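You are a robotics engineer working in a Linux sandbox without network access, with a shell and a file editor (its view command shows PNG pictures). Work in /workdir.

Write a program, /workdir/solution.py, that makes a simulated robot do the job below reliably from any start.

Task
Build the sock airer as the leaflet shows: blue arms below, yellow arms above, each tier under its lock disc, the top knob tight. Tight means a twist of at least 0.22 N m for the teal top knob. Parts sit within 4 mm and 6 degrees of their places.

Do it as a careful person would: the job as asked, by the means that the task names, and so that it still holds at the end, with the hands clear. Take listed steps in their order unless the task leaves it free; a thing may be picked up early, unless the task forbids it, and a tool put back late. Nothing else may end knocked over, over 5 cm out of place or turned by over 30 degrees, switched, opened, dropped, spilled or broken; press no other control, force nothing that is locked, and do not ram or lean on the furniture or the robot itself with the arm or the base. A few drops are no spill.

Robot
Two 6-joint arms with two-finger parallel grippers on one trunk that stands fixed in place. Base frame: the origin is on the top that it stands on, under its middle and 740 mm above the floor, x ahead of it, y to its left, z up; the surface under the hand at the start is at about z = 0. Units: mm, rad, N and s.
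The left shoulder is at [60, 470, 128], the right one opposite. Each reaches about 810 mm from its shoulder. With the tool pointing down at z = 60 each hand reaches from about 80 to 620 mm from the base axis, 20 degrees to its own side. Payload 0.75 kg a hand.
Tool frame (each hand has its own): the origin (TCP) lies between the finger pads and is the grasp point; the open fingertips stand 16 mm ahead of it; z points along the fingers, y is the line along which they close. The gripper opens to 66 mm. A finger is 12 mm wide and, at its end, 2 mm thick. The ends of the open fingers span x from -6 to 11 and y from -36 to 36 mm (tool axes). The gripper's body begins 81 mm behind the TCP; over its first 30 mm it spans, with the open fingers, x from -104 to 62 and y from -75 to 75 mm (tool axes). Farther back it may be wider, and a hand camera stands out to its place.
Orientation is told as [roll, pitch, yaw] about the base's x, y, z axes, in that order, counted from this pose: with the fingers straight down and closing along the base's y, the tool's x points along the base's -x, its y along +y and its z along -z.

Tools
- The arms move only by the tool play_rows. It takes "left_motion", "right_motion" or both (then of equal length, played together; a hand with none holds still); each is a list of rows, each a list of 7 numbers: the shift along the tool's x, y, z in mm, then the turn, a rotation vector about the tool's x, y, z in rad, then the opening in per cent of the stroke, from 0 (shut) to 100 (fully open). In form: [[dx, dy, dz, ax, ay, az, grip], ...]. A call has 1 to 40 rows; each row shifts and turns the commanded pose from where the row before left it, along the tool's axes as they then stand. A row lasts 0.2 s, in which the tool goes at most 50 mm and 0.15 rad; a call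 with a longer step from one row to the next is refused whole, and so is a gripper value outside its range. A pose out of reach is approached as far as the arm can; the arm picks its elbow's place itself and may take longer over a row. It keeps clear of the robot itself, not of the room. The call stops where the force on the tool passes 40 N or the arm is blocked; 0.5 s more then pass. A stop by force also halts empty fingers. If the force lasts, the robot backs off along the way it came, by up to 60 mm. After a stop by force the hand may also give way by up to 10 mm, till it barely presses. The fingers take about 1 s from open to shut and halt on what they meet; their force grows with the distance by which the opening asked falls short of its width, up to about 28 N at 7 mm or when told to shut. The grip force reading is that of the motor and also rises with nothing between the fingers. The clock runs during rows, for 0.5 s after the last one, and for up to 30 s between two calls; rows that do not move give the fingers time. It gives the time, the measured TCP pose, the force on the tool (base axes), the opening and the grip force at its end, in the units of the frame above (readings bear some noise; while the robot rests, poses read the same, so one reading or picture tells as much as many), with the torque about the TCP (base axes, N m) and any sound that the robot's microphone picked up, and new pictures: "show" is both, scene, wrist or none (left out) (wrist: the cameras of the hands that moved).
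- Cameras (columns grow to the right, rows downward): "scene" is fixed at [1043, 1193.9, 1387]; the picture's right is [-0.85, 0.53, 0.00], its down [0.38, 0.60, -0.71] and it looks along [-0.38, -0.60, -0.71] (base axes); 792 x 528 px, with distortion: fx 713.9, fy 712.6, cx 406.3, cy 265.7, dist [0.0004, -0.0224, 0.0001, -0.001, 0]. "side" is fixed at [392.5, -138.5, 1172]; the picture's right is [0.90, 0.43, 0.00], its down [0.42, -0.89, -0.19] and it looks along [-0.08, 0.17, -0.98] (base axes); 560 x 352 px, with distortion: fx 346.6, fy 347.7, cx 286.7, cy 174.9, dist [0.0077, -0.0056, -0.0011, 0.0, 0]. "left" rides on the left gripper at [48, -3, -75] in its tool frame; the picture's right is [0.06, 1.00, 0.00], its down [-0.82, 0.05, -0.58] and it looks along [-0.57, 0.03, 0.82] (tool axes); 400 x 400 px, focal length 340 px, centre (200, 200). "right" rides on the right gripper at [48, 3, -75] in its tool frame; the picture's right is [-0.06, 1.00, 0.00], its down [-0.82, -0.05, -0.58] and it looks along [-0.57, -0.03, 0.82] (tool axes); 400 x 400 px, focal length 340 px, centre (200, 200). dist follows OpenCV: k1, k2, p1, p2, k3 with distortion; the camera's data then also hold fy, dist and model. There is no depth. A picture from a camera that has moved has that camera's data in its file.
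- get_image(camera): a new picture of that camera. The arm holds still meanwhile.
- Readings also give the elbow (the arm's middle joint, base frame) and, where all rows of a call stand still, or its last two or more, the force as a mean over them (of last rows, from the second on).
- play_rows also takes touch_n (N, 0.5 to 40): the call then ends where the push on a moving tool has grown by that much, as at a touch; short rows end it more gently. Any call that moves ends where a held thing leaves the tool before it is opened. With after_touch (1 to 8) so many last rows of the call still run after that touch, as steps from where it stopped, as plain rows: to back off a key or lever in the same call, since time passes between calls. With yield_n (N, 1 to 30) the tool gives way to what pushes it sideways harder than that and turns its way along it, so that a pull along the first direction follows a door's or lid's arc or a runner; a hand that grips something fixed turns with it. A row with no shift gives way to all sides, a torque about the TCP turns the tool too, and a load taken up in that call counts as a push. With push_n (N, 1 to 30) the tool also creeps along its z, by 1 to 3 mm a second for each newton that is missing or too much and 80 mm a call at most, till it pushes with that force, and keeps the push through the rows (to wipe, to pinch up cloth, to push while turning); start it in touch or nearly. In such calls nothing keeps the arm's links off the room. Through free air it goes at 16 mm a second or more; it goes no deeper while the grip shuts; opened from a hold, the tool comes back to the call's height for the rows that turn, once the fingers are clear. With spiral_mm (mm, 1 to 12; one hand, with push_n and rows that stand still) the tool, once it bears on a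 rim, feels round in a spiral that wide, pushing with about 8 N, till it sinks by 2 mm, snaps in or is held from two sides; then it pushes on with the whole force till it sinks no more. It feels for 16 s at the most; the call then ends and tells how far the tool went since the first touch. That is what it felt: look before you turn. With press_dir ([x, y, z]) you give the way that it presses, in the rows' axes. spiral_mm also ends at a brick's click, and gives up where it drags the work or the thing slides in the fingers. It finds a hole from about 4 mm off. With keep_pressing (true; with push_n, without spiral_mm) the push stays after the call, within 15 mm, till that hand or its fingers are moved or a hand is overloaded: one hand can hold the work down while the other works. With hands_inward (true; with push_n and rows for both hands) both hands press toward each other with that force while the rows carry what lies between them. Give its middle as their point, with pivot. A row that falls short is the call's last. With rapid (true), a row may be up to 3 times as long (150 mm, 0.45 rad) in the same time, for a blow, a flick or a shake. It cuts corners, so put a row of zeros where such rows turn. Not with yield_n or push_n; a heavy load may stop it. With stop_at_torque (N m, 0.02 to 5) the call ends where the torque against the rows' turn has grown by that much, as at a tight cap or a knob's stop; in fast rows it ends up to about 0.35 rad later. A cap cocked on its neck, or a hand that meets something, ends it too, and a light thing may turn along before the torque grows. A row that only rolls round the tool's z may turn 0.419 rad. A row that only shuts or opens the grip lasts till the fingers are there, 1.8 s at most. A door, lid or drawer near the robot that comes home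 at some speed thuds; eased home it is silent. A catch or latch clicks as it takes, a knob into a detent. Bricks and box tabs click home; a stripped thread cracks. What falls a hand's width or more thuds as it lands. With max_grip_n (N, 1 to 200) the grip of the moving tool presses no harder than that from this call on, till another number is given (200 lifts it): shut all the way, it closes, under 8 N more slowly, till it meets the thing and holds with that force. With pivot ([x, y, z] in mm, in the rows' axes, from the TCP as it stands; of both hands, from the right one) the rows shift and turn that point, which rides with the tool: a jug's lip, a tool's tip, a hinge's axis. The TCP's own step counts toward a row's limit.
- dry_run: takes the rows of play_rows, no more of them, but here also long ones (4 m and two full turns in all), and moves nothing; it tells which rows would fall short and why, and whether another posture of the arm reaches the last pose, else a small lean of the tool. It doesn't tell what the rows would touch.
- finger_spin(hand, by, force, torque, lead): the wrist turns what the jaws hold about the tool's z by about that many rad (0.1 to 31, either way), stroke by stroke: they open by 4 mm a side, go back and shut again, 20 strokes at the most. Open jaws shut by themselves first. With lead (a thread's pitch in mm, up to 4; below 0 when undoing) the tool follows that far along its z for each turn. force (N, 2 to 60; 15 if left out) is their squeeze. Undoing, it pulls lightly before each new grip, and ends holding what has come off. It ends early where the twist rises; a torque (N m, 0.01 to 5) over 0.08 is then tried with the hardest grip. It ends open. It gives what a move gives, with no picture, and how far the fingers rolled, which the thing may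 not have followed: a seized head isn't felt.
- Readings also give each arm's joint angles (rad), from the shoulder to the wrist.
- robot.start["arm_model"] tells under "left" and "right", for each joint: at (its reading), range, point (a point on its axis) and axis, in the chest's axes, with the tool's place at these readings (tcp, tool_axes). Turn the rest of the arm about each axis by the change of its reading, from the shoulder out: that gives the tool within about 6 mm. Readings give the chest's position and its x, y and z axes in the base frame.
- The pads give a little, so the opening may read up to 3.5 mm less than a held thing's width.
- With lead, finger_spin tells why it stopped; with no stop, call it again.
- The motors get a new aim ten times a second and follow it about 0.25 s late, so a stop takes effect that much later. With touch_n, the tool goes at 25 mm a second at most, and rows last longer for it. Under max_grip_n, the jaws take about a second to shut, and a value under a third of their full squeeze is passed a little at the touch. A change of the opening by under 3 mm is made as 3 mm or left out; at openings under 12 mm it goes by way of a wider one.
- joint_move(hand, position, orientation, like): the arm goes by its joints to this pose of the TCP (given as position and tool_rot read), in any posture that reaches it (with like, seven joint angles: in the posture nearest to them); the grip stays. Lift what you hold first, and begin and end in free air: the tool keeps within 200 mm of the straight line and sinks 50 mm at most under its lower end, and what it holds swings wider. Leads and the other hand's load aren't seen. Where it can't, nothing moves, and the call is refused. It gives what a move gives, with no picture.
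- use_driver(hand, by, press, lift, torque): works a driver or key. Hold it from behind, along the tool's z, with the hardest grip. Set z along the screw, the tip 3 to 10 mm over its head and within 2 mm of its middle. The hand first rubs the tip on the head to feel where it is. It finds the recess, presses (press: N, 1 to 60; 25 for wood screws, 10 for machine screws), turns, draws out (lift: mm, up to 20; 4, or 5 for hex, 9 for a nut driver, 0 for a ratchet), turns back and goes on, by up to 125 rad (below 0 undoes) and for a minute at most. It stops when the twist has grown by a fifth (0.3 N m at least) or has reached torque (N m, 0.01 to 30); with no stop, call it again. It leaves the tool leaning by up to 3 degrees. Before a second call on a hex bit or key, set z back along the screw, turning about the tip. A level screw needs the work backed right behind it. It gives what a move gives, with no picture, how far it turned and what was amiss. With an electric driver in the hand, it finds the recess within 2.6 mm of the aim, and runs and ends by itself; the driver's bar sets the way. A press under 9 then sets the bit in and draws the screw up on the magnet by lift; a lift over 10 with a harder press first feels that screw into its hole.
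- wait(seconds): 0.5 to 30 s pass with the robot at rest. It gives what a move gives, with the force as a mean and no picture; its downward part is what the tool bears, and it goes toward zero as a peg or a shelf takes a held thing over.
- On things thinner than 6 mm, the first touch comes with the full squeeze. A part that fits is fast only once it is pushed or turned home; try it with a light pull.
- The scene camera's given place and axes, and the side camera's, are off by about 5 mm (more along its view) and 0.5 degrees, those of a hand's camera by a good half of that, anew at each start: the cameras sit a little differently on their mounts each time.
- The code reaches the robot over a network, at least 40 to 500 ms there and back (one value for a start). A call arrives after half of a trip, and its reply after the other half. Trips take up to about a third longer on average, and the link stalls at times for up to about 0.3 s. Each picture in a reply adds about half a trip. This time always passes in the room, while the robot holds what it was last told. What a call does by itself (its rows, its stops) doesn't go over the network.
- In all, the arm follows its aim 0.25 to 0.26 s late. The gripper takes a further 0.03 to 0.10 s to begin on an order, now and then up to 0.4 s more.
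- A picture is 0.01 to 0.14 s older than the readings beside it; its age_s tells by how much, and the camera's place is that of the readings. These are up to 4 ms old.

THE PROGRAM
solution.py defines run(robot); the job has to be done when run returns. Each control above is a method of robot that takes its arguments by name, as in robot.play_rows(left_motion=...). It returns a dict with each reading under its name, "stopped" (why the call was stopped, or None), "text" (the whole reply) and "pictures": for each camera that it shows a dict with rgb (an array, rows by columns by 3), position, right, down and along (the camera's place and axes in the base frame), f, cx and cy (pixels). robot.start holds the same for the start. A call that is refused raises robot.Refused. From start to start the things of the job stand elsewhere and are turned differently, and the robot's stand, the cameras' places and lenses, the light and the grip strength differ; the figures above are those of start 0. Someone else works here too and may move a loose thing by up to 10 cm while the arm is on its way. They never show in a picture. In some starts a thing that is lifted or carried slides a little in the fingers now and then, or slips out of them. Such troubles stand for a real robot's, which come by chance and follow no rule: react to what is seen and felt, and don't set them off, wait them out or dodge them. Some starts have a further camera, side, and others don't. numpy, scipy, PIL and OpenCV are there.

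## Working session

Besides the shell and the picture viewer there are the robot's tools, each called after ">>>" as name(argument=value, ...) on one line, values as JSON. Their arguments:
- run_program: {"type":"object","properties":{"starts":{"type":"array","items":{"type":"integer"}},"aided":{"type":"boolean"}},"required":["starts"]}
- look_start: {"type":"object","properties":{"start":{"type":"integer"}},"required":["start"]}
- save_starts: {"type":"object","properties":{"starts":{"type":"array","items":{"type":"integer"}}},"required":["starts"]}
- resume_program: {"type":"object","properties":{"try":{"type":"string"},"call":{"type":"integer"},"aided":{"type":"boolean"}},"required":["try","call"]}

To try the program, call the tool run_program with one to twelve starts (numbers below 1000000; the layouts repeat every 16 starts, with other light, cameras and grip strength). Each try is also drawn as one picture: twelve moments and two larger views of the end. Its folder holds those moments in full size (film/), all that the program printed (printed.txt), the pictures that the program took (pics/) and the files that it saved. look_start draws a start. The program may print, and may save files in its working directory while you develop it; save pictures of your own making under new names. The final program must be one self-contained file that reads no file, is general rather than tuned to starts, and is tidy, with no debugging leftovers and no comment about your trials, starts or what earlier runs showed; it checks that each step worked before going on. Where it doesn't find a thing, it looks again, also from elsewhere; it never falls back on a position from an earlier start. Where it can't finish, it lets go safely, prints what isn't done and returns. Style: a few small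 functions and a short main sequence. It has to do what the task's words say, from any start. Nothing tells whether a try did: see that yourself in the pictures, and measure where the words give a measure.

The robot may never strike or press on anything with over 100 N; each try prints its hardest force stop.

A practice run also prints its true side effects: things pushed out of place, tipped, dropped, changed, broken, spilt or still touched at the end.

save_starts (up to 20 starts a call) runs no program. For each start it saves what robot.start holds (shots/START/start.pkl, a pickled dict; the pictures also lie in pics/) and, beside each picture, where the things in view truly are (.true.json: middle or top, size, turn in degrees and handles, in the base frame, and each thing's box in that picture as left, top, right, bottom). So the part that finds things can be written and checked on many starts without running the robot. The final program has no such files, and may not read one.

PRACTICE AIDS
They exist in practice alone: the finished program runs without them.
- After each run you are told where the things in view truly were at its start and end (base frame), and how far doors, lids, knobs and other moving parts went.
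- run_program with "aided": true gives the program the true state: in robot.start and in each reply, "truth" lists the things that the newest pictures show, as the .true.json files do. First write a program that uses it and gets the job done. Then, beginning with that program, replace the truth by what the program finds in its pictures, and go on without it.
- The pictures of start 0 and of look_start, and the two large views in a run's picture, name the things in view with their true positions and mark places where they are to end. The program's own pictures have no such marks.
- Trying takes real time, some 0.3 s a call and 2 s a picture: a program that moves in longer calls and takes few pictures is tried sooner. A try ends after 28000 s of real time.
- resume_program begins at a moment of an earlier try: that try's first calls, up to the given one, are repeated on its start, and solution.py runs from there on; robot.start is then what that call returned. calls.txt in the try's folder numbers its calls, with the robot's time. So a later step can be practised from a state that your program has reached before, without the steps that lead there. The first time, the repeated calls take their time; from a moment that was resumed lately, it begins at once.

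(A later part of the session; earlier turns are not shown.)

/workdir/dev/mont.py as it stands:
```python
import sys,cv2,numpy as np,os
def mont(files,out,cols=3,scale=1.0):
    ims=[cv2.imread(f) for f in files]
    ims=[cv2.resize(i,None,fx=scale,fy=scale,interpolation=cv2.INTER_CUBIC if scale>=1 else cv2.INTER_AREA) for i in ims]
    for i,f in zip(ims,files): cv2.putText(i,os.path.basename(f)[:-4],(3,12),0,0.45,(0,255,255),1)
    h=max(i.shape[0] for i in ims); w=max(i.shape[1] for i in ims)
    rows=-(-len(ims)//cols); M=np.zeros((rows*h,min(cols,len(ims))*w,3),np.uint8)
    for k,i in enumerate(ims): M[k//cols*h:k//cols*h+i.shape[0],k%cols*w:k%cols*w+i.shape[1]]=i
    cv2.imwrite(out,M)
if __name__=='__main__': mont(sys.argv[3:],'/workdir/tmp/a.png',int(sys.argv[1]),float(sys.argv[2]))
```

View /workdir/runs/024_start6/film.png

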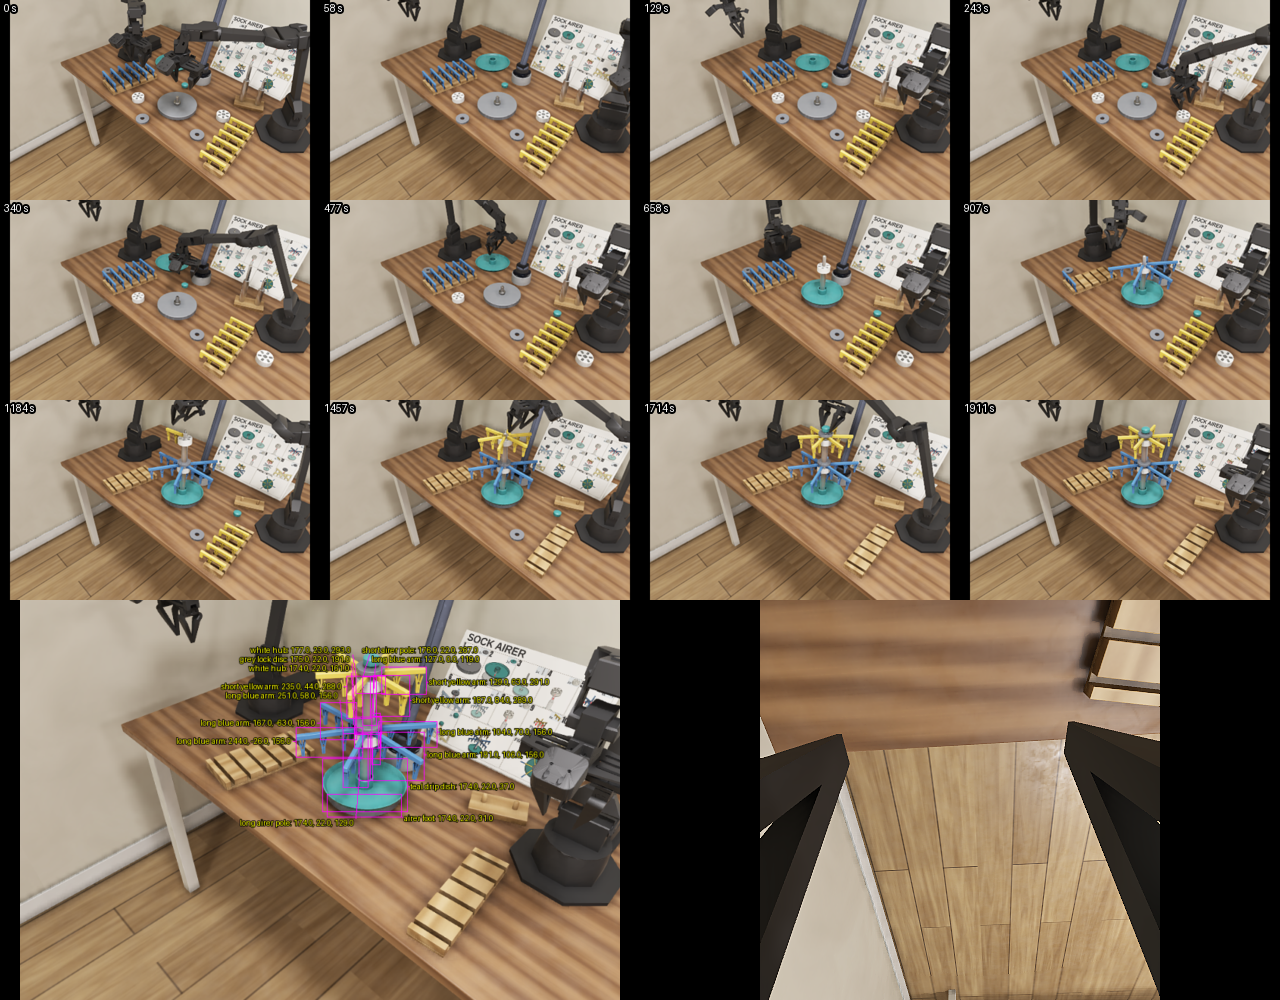

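```bash
cd /workdir && cat > dev/nn.sh <<'E'
#!/bin/bash
# nn.sh run a b
awk -v a=$2 -v b=$3 '{n=substr($1,2)+0; if(n>=a&&n<=b) print}' /workdir/runs/$1/notes.txt | grep -v truth | cut -c1-${4:-190}
E
cat > dev/tr.py <<'E'
import sys,pickle,numpy as np
# truth changes: tr.py run a b [threshold]
L=[]
with open('/workdir/runs/%s/rec.pkl'%sys.argv[1],'rb') as f:
    while True:
        try: L.append(pickle.load(f))
        except EOFError: break
L=[x for x in L if not isinstance(x[2],str)]
a,b=int(sys.argv[2]),int(sys.argv[3]); th=float(sys.argv[4]) if len(sys.argv)>4 else 2; last={}
for i,(n,kw,r) in enumerate(L):
    T=r.get('truth') or []
    if len(T)<16: continue
    for k,t in enumerate(T):
        v=np.r_[t['centre'],t['yaw'],t['tilt']]; key=(k,t['name'])
        if key in last and a<=i<=b and (abs(v-last[key])>=th).any(): print(i,k,t['name'],last[key],'->',v)
        if key not in last or (abs(v-last[key])>=th).any(): last[key]=v
E
bash dev/nn.sh 024_start6 352 380; python3 dev/tr.py 024_start6 360 816 3 | grep -v "yellow arm" | head -40; python3 dev/mont.py 3 0.6 $(ls runs/024_start6/v03[5-8]*.jpg)
```

```text
[352] see right blue arm(0.91,101,0.9mm,0.1d)
[354] see right blue arm(0.81,109,1.3mm,0.1d)
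[356] at grasp right t 854.2 [ 326.3  -324.67   65.97] err [ 0.83 -0.79  0.3 ] [-0.04  0.03 -0.21] F [0.8 0.1 2.3] T [-0.07  0.07  0.  ] w 26.7
[358] lifted right t 858.1 [ 326.99 -324.29  109.83]  F [-0.1 -0.3 -3. ] T [ 0.09 -0.1   0.01] w 9.0
[359] see right blue arm(0.66,79,0.6mm,0.2d)
[359] HOLD blue arm [-0.47 -0.13 -0.32] [ 0.14  0.03 -0.09]
[359] peek [ 20. -40.  20.] 1.0
[361] see right blue arm(0.96,77,0.2mm,0.2d)
[361] HOLD blue arm [ 0.24 -0.02  0.06] [ 0.06 -0.17 -0.02]
[361] see right hub(0.69,81,2.1mm,0.4d)
[361] see right long pole(0.81,72,0.4mm,0.1d)
[364]    level 34 [ 0.52 -0.37 -0.05]
[365]    level 28 [ 0.48 -0.12  0.73]
[370]    level 23 [2.1  0.08 1.25]
[371]    level 15.0 [0.91 1.24 4.67] [-1.1 -0.7  8.4]
[372]    WRIGGLE 13.7 [-0.37  0.31  4.35] [0.2 4.8 4.1]
[373]    level 5.7 [-3.18  1.15  5.47] [-0.8 -1.3  8.6]
[374]    WRIGGLE 5.1 [-3.14  0.72  4.35] [-0.7  3.   3.4]
[375]    level -3.0 [-4.61  0.32  3.38] [-2.2 -1.7  7. ]
[375] SEATED blue arm 0.38141824958435677 0
[376] see right !blue arm(0.26,68,0.0mm,0.0d)
[379] see right !blue arm(0.32,100,1.3mm,0.2d) hub(0.70,48,1.4mm,0.2d) !long pole(0.41,30,1.4mm,0.1d)
[379] RESULT blue arm [ 0.02 -0.    0.63] [ 0.  4. -0.]
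[379] CHECKPOINT
[379] PLAN blue arm right 1.0421940914321617 [13.   0.  16.5] 0.0 [ 1. -0.  0.]
360 5 long blue arm [ 332. -280.   78.   80.    1.] -> [ 141.  -42.  215. -152.    3.]
362 5 long blue arm [ 141.  -42.  215. -152.    3.] -> [ 118.  -53.  205. -144.    4.]
363 5 long blue arm [ 118.  -53.  205. -144.    4.] -> [ 103.  -13.  196. -152.    3.]
364 5 long blue arm [ 103.  -13.  196. -152.    3.] -> [ 103.  -15.  190. -152.    3.]
365 5 long blue arm [ 103.  -15.  190. -152.    3.] -> [ 103.  -15.  185. -153.    3.]
366 5 long blue arm [ 103.  -15.  185. -153.    3.] -> [ 103.  -15.  179. -153.    3.]
369 5 long blue arm [ 103.  -15.  179. -153.    3.] -> [ 101.  -13.  182. -152.    3.]
370 5 long blue arm [ 101.  -13.  182. -152.    3.] -> [ 105.  -15.  180. -153.    3.]
371 5 long blue arm [ 105.  -15.  180. -153.    3.] -> [ 103.  -13.  175. -153.    4.]
372 5 long blue arm [ 103.  -13.  175. -153.    4.] -> [ 103.  -14.  171. -153.    7.]
373 5 long blue arm [ 103.  -14.  171. -153.    7.] -> [ 106.   -9.  155. -154.   21.]
373 9 long blue arm [176. 108. 153.  88.   4.] -> [179. 110. 154.  88.   4.]
374 5 long blue arm [ 106.   -9.  155. -154.   21.] -> [ 108.   -9.  151. -153.   24.]
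374 7 long blue arm [102.  69. 155. 148.   3.] -> [105.  71. 156. 147.   3.]
374 8 long blue arm [249.  64. 155.  28.   4.] -> [252.  64. 154.  27.   4.]
375 5 long blue arm [ 108.   -9.  151. -153.   24.] -> [ 116.   -5.  134. -153.   40.]
377 5 long blue arm [ 116.   -5.  134. -153.   40.] -> [ 127.   -2.  120. -151.   65.]
377 7 long blue arm [105.  71. 156. 147.   3.] -> [103.  67. 156. 147.   2.]
377 8 long blue arm [252.  64. 154.  27.   4.] -> [249.  61. 156.  27.   3.]
377 9 long blue arm [179. 110. 154.  88.   4.] -> [178. 106. 155.  87.   3.]
389 4 long blue arm [ 374. -287.   33.   80.    0.] -> [ 375. -288.   77.   80.    1.]
391 4 long blue arm [ 375. -288.   77.   80.    1.] -> [ 122.  -49.  259. -101.    3.]
392 4 long blue arm [ 122.  -49.  259. -101.    3.] -> [122. -31. 220. -92.   1.]
394 4 long blue arm [122. -31. 220. -92.   1.] -> [162. -88. 239. -91.   6.]
395 4 long blue arm [162. -88. 239. -91.   6.] -> [174. -65. 200. -91.   1.]
396 4 long blue arm [174. -65. 200. -91.   1.] -> [173. -64. 194. -92.   1.]
397 4 long blue arm [173. -64. 194. -92.   1.] -> [172. -63. 188. -92.   1.]
398 4 long blue arm [172. -63. 188. -92.   1.] -> [172. -63. 183. -92.   1.]
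399 4 long blue arm [172. -63. 183. -92.   1.] -> [171. -63. 175. -92.   1.]
400 3 white hub [175.  24. 162.  88.   3.] -> [174.  21. 161.  88.   0.]
400 4 long blue arm [171. -63. 175. -92.   1.] -> [172. -64. 167. -92.   1.]
401 4 long blue arm [172. -64. 167. -92.   1.] -> [172. -63. 159. -92.   1.]
404 4 long blue arm [172. -63. 159. -92.   1.] -> [172. -63. 156. -91.   2.]
414 10 grey lock disc [ 297. -419.    5.   -8.    0.] -> [ 300. -419.   50.   -8.    0.]
416 10 grey lock disc [ 300. -419.   50.   -8.    0.] -> [175. -22. 251. 170.   1.]
418 10 grey lock disc [175. -22. 251. 170.   1.] -> [175.  22. 250. 170.   1.]
419 10 grey lock disc [175.  22. 250. 170.   1.] -> [175.  22. 243. 170.   1.]
420 10 grey lock disc [175.  22. 243. 170.   1.] -> [175.  22. 238. 170.   1.]
421 10 grey lock disc [175.  22. 238. 170.   1.] -> [175.  22. 234. 170.   1.]
422 10 grey lock disc [175.  22. 234. 170.   1.] -> [174.  23. 226. 170.   1.]Traceback (most recent call last):
  File "/workdir/dev/tr.py", line 15, in <module>
    if key in last and a<=i<=b and (abs(v-last[key])>=th).any(): print(i,k,t['name'],last[key],'->',v)
                                                                 ~~~~~^^^^^^^^^^^^^^^^^^^^^^^^^^^^^^^^
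BrokenPipeError: [Errno 32] Broken pipe
```

View /workdir/tmp/a.png

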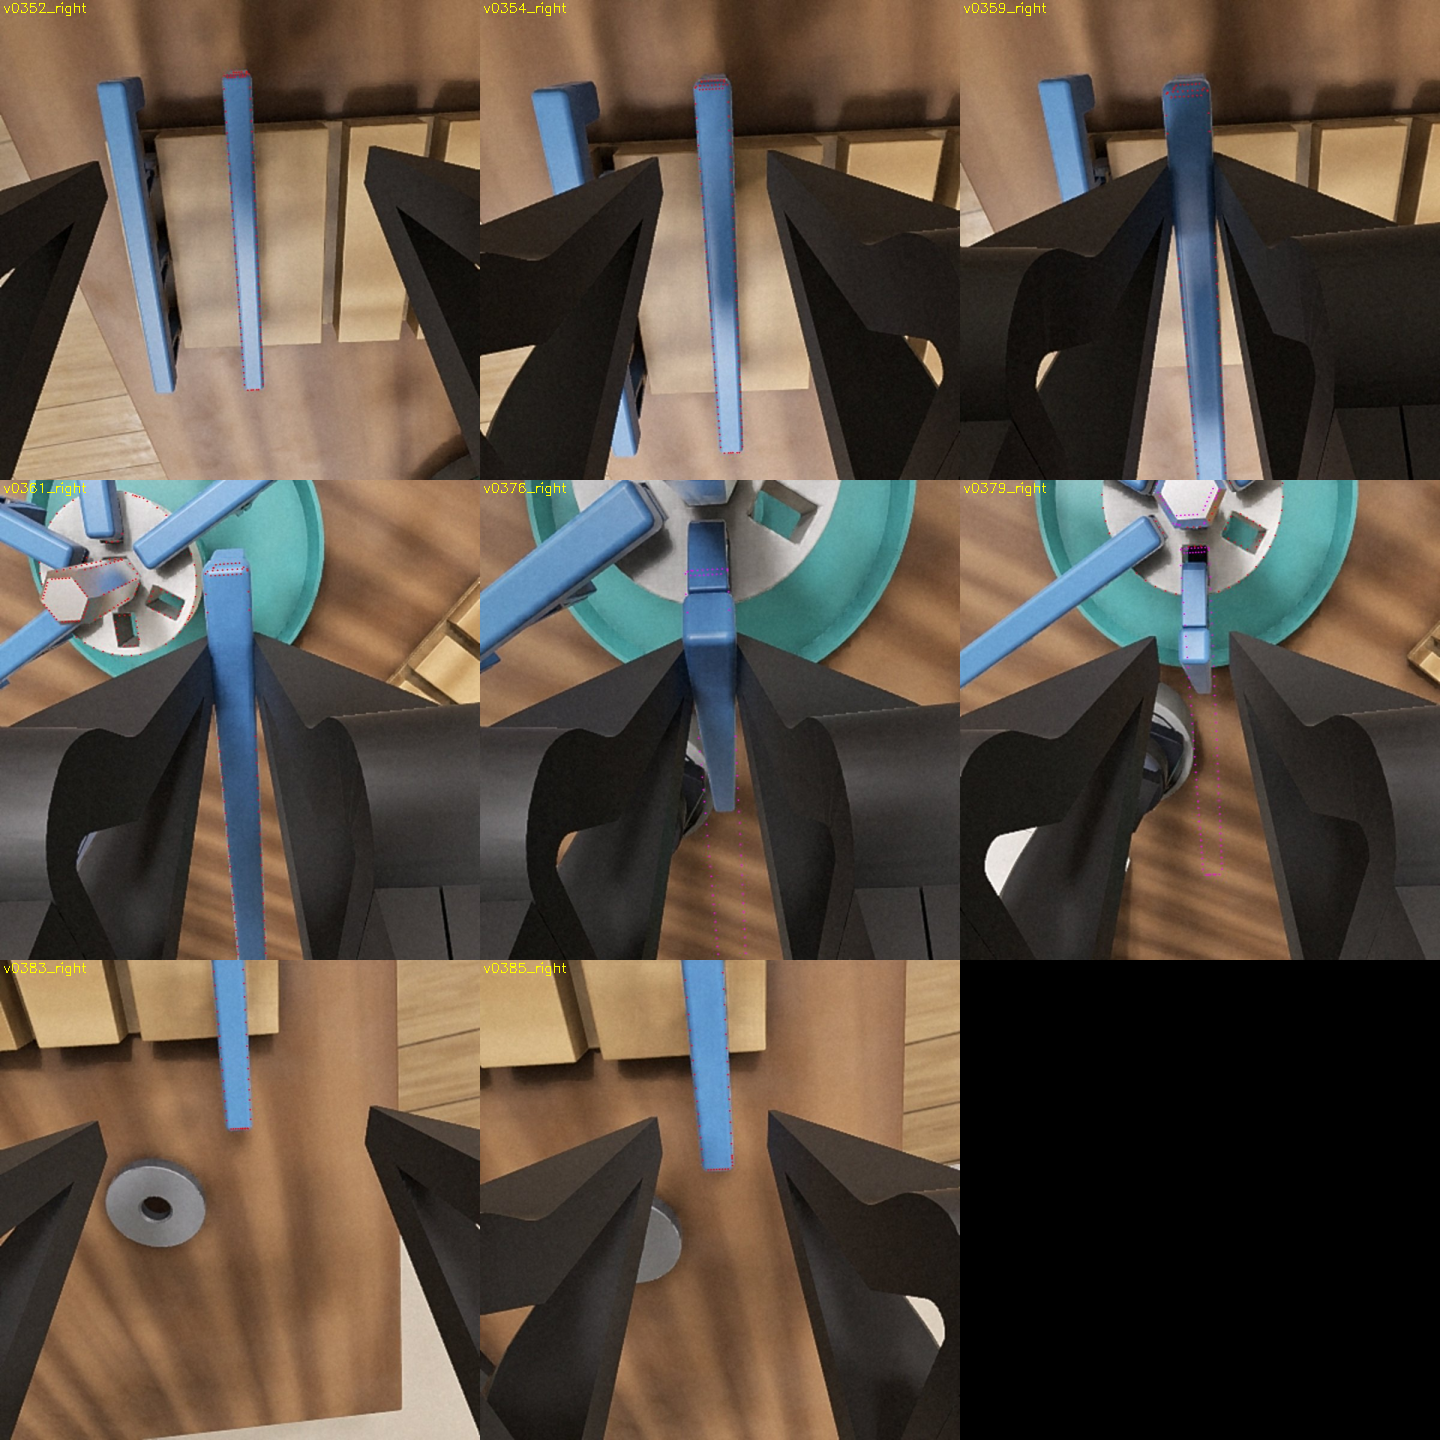

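```bash
cd /workdir && grep -h "^\[[0-9]*\] site" runs/024_start3/notes.txt | cut -c1-170; grep -h FOOT runs/024_start3/notes.txt; bash dev/nn.sh 024_start2 0 40 400 | grep -i "yellow" | sed 's/blue arm([^)]*)//g; s/yellow arm/Y/g; s/lock disc([^)]*)//g; s/hub([^)]*)//g' | cut -c1-220; ls runs/024_start2/*.jpg | tr '\n' ' '; python3 dev/mont.py 5 0.45 $(ls runs/024_start2/v*left.jpg)
```

```text
[63] site [217.02   1.5 ] -1 [ 1.2  0.1  0.   1.   1.   0.9  0.6  0.6  1.   0.4  2.2 12.   2.7 12.   0.9  1.4] 38.04470059053807
[63] site [175. -40.] 30 [ 0.9  0.1  0.1  0.8  0.7  0.8  0.6  0.6  0.9  0.5  2.7  2.9 12.  12.  12.   1.2] 48.84567336310544
[63] site [175. -10.] 30 [0.9 0.1 0.  0.9 0.8 0.7 0.6 0.6 0.9 0.4 3.2 3.1 2.6 2.1 1.  1.1] 19.189868753091073
[63] site [175.  20.] 30 [ 1.2  0.1  0.   1.   1.   1.   0.7  0.6  0.9  0.3 12.  12.   2.4  1.5  0.8  1. ] 36.58238928229512
[63] site [175.  50.] 30 [ 1.2  0.1  0.   1.3  1.1  1.4  0.8  0.9  1.   0.2 12.  12.   2.1  1.2  0.7  0.9] 36.90857326045001
[63] site [175.  80.] 30 [ 1.2  0.1  0.   1.7  1.4  2.   1.3  1.5  1.1  0.2  3.3 12.   2.2  1.1  0.7  0.8] 30.732705689902325
[63] site [205. -40.] 30 [ 0.9  0.1  0.1  0.8  0.8  0.7  0.7  0.7  0.7  0.7  1.9  3.4 12.  12.   1.2  1.1] 37.651994019533404
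[63] site [205. -10.] 30 [ 1.2  0.1  0.1  0.9  0.9  0.7  0.6  0.6  0.8  0.6  1.6  3.1 12.  12.   0.9  0.9] 37.13736539871521
[63] site [205.  20.] 30 [ 1.2  0.1  0.   1.1  1.1  1.1  0.7  0.6  0.8  0.3  1.5 12.  12.   2.1  0.7  0.8] 36.3702585554657
[63] site [205.  50.] 30 [1.2 0.1 0.  1.3 1.2 1.5 1.  0.7 0.9 0.2 3.4 1.3 3.6 1.6 0.7 0.8] 19.404367894176236
[63] site [205.  80.] 30 [1.2 0.2 0.  1.6 1.5 2.6 2.  0.8 0.9 0.2 3.1 1.8 3.1 1.3 0.7 0.7] 21.769937743792138
[131] FOOT [216.77   1.4    0.22] -1.2070467154719615 [175. -10.   0.] 29.999999999999996
[150] FOOT [163.45  -9.1    0.02] -27.720356178988617 [175. -10.   0.] 29.999999999999996
[150] FOOT [163.45  -9.1    0.02] -27.720356178988617 [175. -10.   0.] 29.999999999999996
[12] see left Y(0.78,90,1.4mm,0.3d)
[12] see left Y(0.87,86,1.6mm,0.5d)
[12] see left Y(0.79,97,3.4mm,0.3d)
[14] see left  Y(0.81,75,2.2mm,0.3d) Y(0.83,75,2.2mm,0.3d)
[14] see left Y(0.81,84,7.5mm,0.5d)
[16] see left foot(1.00,70,2.2mm,0.4d) Y(0.81,66,0.8mm,0.4d) Y(0.79,74,0.8mm,0.4d) Y(0.74,87,0.7mm,0.4d)
[16] see left Y(0.80,96,0.9mm,0.2d)
[39] FAILED cannot find the Y
runs/024_start2/v0006_left.jpg runs/024_start2/v0009_left.jpg runs/024_start2/v0012_left.jpg runs/024_start2/v0014_left.jpg runs/024_start2/v0016_left.jpg runs/024_start2/v0019_left.jpg runs/024_start2/v0022_right.jpg runs/024_start2/v0025_right.jpg runs/024_start2/v0028_right.jpg runs/024_start2/v0030_right.jpg runs/024_start2/v0032_right.jpg runs/024_start2/v0035_right.jpg runs/024_start2/v0037_right.jpg runs/024_start2/v0039_right.jpg 
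```

View /workdir/tmp/a.png

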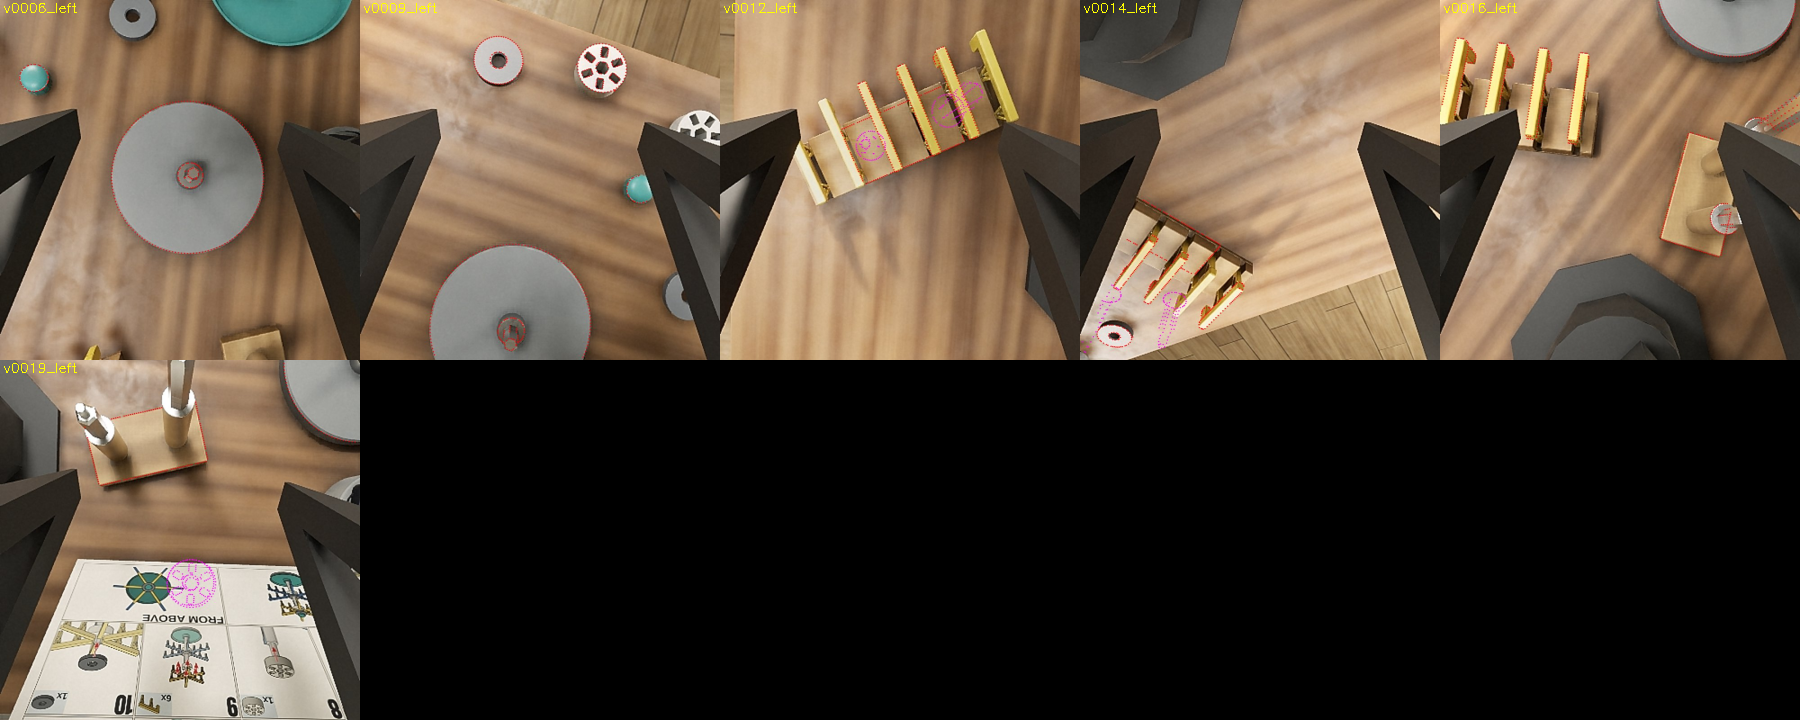

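```bash
cd /workdir; wc -l src/*.py; cat src/p1_math.py src/p2_shapes.py
```

```text
   94 src/p1_math.py
  125 src/p2_shapes.py
  255 src/p3_world.py
  191 src/p4_hand.py
  127 src/p5_plan.py
  178 src/p6_find.py
  299 src/p7_skills.py
  164 src/p8_main.py
 1433 total
"""Builds the sock airer: foot, dish, long pole, hub, blue arms, disc, short pole, hub, yellow arms, disc, knob.

Units are mm and rad. A pose is a 4 x 4 matrix in the base frame.
"""
import itertools

import cv2
import numpy as np
from scipy.sparse.csgraph import dijkstra
from scipy.spatial.transform import Rotation

DEG = np.pi / 180
SIXTH = np.pi / 3
X, Y, Z = np.eye(3)
norm, inv = np.linalg.norm, np.linalg.inv


class Trouble(Exception):
    """A step did not work."""


# ---------------------------------------------------------------- geometry

def skew(v):
    return np.array([[0, -v[2], v[1]], [v[2], 0, -v[0]], [-v[1], v[0], 0]])


def unit(v):
    return v / (norm(v, axis=-1, keepdims=True) + 1e-12)


def wrap(angle, period=2 * np.pi):
    return (angle + period / 2) % period - period / 2


def pose(place=(0, 0, 0), turn=(0, 0, 0)):
    """The pose at a place, turned by a rotation vector or matrix."""
    T, turn = np.eye(4), np.asarray(turn, float)
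    T[:3, :3] = turn if turn.ndim == 2 else cv2.Rodrigues(turn)[0]
    T[:3, 3] = place
    return T


def turn_of(T):
    return Rotation.from_matrix(T[:3, :3]).as_rotvec()


def yaw_of(T):
    return np.arctan2(T[1, 0] - T[0, 1], T[0, 0] + T[1, 1])


def moved(T, shift=(0, 0, 0), turn=(0, 0, 0)):
    """T, turned about its own origin and shifted, both in base axes."""
    return pose(T[:3, 3] + shift, pose(turn=turn)[:3, :3] @ T[:3, :3])


def between(A, B, share):
    return moved(A, share * (B[:3, 3] - A[:3, 3]), share * turn_of(B @ inv(A)))


def gap(A, B):
    """Distance and angle between two poses."""
    return norm(A[:3, 3] - B[:3, 3]), norm(turn_of(B @ inv(A)))


def apply(T, points):
    """Points moved by a pose, or by each of many."""
    return np.asarray(points) @ T[..., :3, :3].swapaxes(-1, -2) + (T[:3, 3] if T.ndim == 2 else T[..., None, :3, 3])


def lever(offset):
    """Carries a small shift and turn over to a point at this offset."""
    return np.block([[np.eye(3), -skew(offset)], [np.zeros((3, 3)), np.eye(3)]])


def both(T):
    """Turns a small shift and turn from the axes of T into base axes."""
    return np.kron(np.eye(2), T[:3, :3])


def axes_pose(place, x, y, z):
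    return pose(place, Rotation.from_matrix(np.array([x, y, z], float).T).as_matrix())


def spin(axis, angles):
    """Rotation matrices about the y (1) or z (2) axis for an array of angles."""
    R = np.zeros(np.shape(angles) + (3, 3))
    i, j = (axis + 1) % 3, (axis + 2) % 3
    R[..., axis, axis] = 1
    R[..., i, i] = R[..., j, j] = np.cos(angles)
    R[..., j, i] = np.sin(angles)
    R[..., i, j] = -np.sin(angles)
    return R


# ---------------------------------------------------------------- shapes of the parts

def line(a, b, step=2.5):
    """Points along an edge, each with the edge's direction."""
    a, b = np.array(a, float), np.array(b, float)
    count = max(2, int(norm(b - a) / step))
    share = np.arange(1, count + 1)[:, None] / (count + 1)
    return np.c_[a + share * (b - a), np.tile(unit(b - a), (count, 1))]


def loop(corners, step=2.5):
    return np.vstack([line(corners[i - 1], corners[i], step) for i in range(len(corners))])


def ring(radius, z, count=48):
    a = np.arange(count) * 2 * np.pi / count
    return np.c_[radius * np.cos(a), radius * np.sin(a), np.full(count, z), -np.sin(a), np.cos(a), 0 * a]


def hexagon(flats, z):
    a = (np.arange(6) + 0.5) * SIXTH
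    return np.c_[np.cos(a) * flats / 3 ** 0.5, np.sin(a) * flats / 3 ** 0.5, np.full(6, z)]


def hex_bar(flats, z0, z1):
    return np.vstack([line(a, b, 5) for a, b in zip(hexagon(flats, z0), hexagon(flats, z1))])


class Solid:
    """An upright block, or a prism of some radius round an upright line. If drawn, its outline counts as an edge."""

    def __init__(self, low, high, radius=0.0, sides=4, drawn=False):
        self.middle, self.half = np.add(high, low) / 2, np.subtract(high, low) / 2
        self.radius, self.sides, self.drawn = radius, sides, drawn
        around = ring(1, 0, sides)[:, :3]
        normals = np.vstack([around, Z, -Z])
        inset = np.r_[np.full(sides, radius * (np.cos(np.pi / sides) if sides > 6 else 1)), 0, 0]
        self.faces = np.c_[normals, normals @ self.middle + abs(normals) @ self.half + inset]
        corners = ring(radius, 0, int(8 + radius / 2))[:, :3] if radius else self.half * [[1, 1, 0], [-1, 1, 0], [-1, -1, 0], [1, -1, 0]]
        rim = corners if radius else np.vstack([corners, loop(corners, 14)[:, :3]])
        self.skin = np.vstack([self.middle + rim + z * Z for z in np.linspace(-1, 1, 2 + int(self.half[2] / 12)) * self.half[2]])

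    def distance(self, points):
        x, y, z = np.moveaxis(abs(points - self.middle) - self.half, -1, 0)
        side = np.hypot(x.clip(0), y.clip(0)) + np.maximum(x, y).clip(None, 0) - self.radius
        return np.hypot(side.clip(0), z.clip(0)) + np.maximum(side, z).clip(None, 0)

    def hides(self, points, eye):
        room = self.faces[:, 3] - 0.15 - points @ self.faces[:, :3].T
        rate = (eye - points) @ self.faces[:, :3].T + 1e-9
        return np.where(rate < 0, room / rate, 0).max(-1).clip(0) < np.where(rate > 0, room / rate, 1).min(-1).clip(None, 1)

    def outline(self, eye):
        eye = eye - self.middle
        if self.radius:
            turns = np.arctan2(eye[1], eye[0]) + np.arccos(min(1, self.radius / norm(eye[:2]))) * np.array([1, -1])
            feet = self.middle + spin(2, turns) @ X * self.radius
            return [line(foot - self.half, foot + self.half, 4) for foot in feet]
        edges = []
        for (i, j), (a, b) in itertools.product(((0, 1), (0, 2), (1, 2)), itertools.product((1, -1), repeat=2)):
            if (a * eye[i] > self.half[i]) != (b * eye[j] > self.half[j]):
                corner, along = np.zeros(3), self.half * np.eye(3)[3 - i - j]
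                corner[[i, j]] = a * self.half[i], b * self.half[j]
                edges.append(line(self.middle + corner - along, self.middle + corner + along, 1 + norm(along) / 25))
        return edges


def drum(radius, z0, z1, drawn=False, sides=32, at=(0, 0)):
    return Solid((*at, z0), (*at, z1), radius, sides, drawn)


class Shape:
    """A part's sharp edges and solids, its colour, the turn after which it looks the same, its width and height at the grip, its bore."""

    def __init__(self, edges, solids, colour=None, period=0.0, width=0.0, grip=0.0, bore=0.0):
        self.edges, self.solids, self.colour, self.period = edges, solids, colour, period
        self.width, self.grip, self.bore = width, grip, bore
        self.skin = np.vstack([solid.skin for solid in solids])
        self.top, self.size = self.skin[:, 2].max(), norm(self.skin[:, :2], axis=1).max()

    def outline(self, eye):
        """Its edges as seen from the eye."""
        return np.vstack(self.edges + [edge for solid in self.solids if solid.drawn for edge in solid.outline(eye)])

    def distance(self, points):
        return np.min([solid.distance(points) for solid in self.solids], 0)

    def hides(self, points, eye):
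        """Which points it hides from the eye."""
        rise = (eye - points)[..., 2:]
        passes = [norm((points + (eye - points) * ((z - points[..., 2:]) / rise).clip(0))[..., :2], axis=-1) for z in (0, self.top)]
        return np.any([solid.hides(points, eye) for solid in self.solids], 0) & (np.max(passes, 0) >= self.bore)


def arm_shape(length, colour):
    """An arm, from the middle of its tab's root: the bar, the tab, and the row of pegs."""
    solids = [Solid((-5.5, -4.5, 0), (length - 5.5, 4.5, 10), drawn=True), Solid((-5.5, -3.7, -19.3), (5.5, 3.7, 1), drawn=True),
              Solid((26, -3.5, -44), (length - 12, 3.5, -4))]
    return Shape([line((x, -4, 10), (x, 4, 10), 1) for x in (-5.3, length - 5.7)], solids, colour, 2 * np.pi, 9, 4.5)


def pole_shape(body, hexed, tip):
    solids = [drum(13, 0, body), drum(6.6, body, hexed - 2, sides=6), drum(4, hexed - 2, hexed + tip - 0.5, tip > 0)]
    end = ring(3.2, hexed + tip, 24) if tip else loop(hexagon(10.8, hexed), 1.0)
    return Shape([ring(13, body, 48), hex_bar(13.3, body, hexed - 3), end], solids, None, SIXTH, 13.3, hexed - 18)


SLOT = np.array([[12.9, -4.05, 24], [24.8, -4.05, 24], [24.8, 4.05, 24], [12.9, 4.05, 24]])
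FOOT = Shape([ring(90, 18, 160), ring(14.2, 34, 48), hex_bar(13.3, 34, 56), loop(hexagon(10.8, 62), 0.9)],
             [drum(90, 0, 18), drum(15, 22, 33), drum(6.5, 30, 60, sides=6)], 'pale', SIXTH, 13.3, 45)
DISH = Shape([ring(100, 14, 140), ring(16.5, 30, 48)], [drum(100, 0, 13.5), drum(16.4, 0, 30)], 'teal', 0, 41, 16, 15.5)
LONG_POLE, SHORT_POLE = pole_shape(115, 189, 0), pole_shape(87, 131, 12)
HUB = Shape([ring(28.7, 24), loop(hexagon(14.2, 24)), np.vstack([loop(SLOT @ spin(2, k * SIXTH).T) for k in range(6)])],
            [drum(28.7, 0, 24, True)], 'pale', SIXTH, 57.4, 12)
DISC = Shape([ring(28.6, 10, 64), ring(9.9, 10, 32)], [drum(29, 0, 9.5, True)], 'pale', 0, 58, 0)
KNOB = Shape([ring(16, 18, 64)], [drum(16, 4, 18, True), drum(10, 0, 4)], 'teal', 0, 32, 10)
BLUE_ARM, YELLOW_ARM = arm_shape(144, 'blue'), arm_shape(98, 'yellow')
FINGERTIP = Shape([line((-2, 0, 16.5), (8.2, 0, 16.5), 0.7), line((-2, 0, 16.5), (-16.1, 4.1, -20), 2), line((8.2, 1.5, 16.5), (11.2, 8.6, 1.5), 1)],
                  [drum(1, 0, 1)])
HOLDER = Shape([loop(np.array([[65, 35, 16], [-65, 35, 16], [-65, -35, 16], [65, -35, 16]]))], [Solid((-65, -35, 0), (65, 35, 16))], 'wood', np.pi)
UNSEEN = Shape([], [Solid((-150, -650, 0), (600, 650, 205))])
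ROOM = Shape([], [Solid((-900, -900, -50), (900, 900, 0)), drum(48, 0, 130), drum(22, 0, 900), Solid((-400, -330, 0), (-125, 330, 110)),
                  Solid((-400, -330, 0), (-175, 330, 220)), Solid((-400, -330, 0), (-220, 330, 330))]
             + [drum(radius, 0, top, at=(60, y)) for y in (470, -470) for radius, top in ((115, 25), (75, 170))])
```

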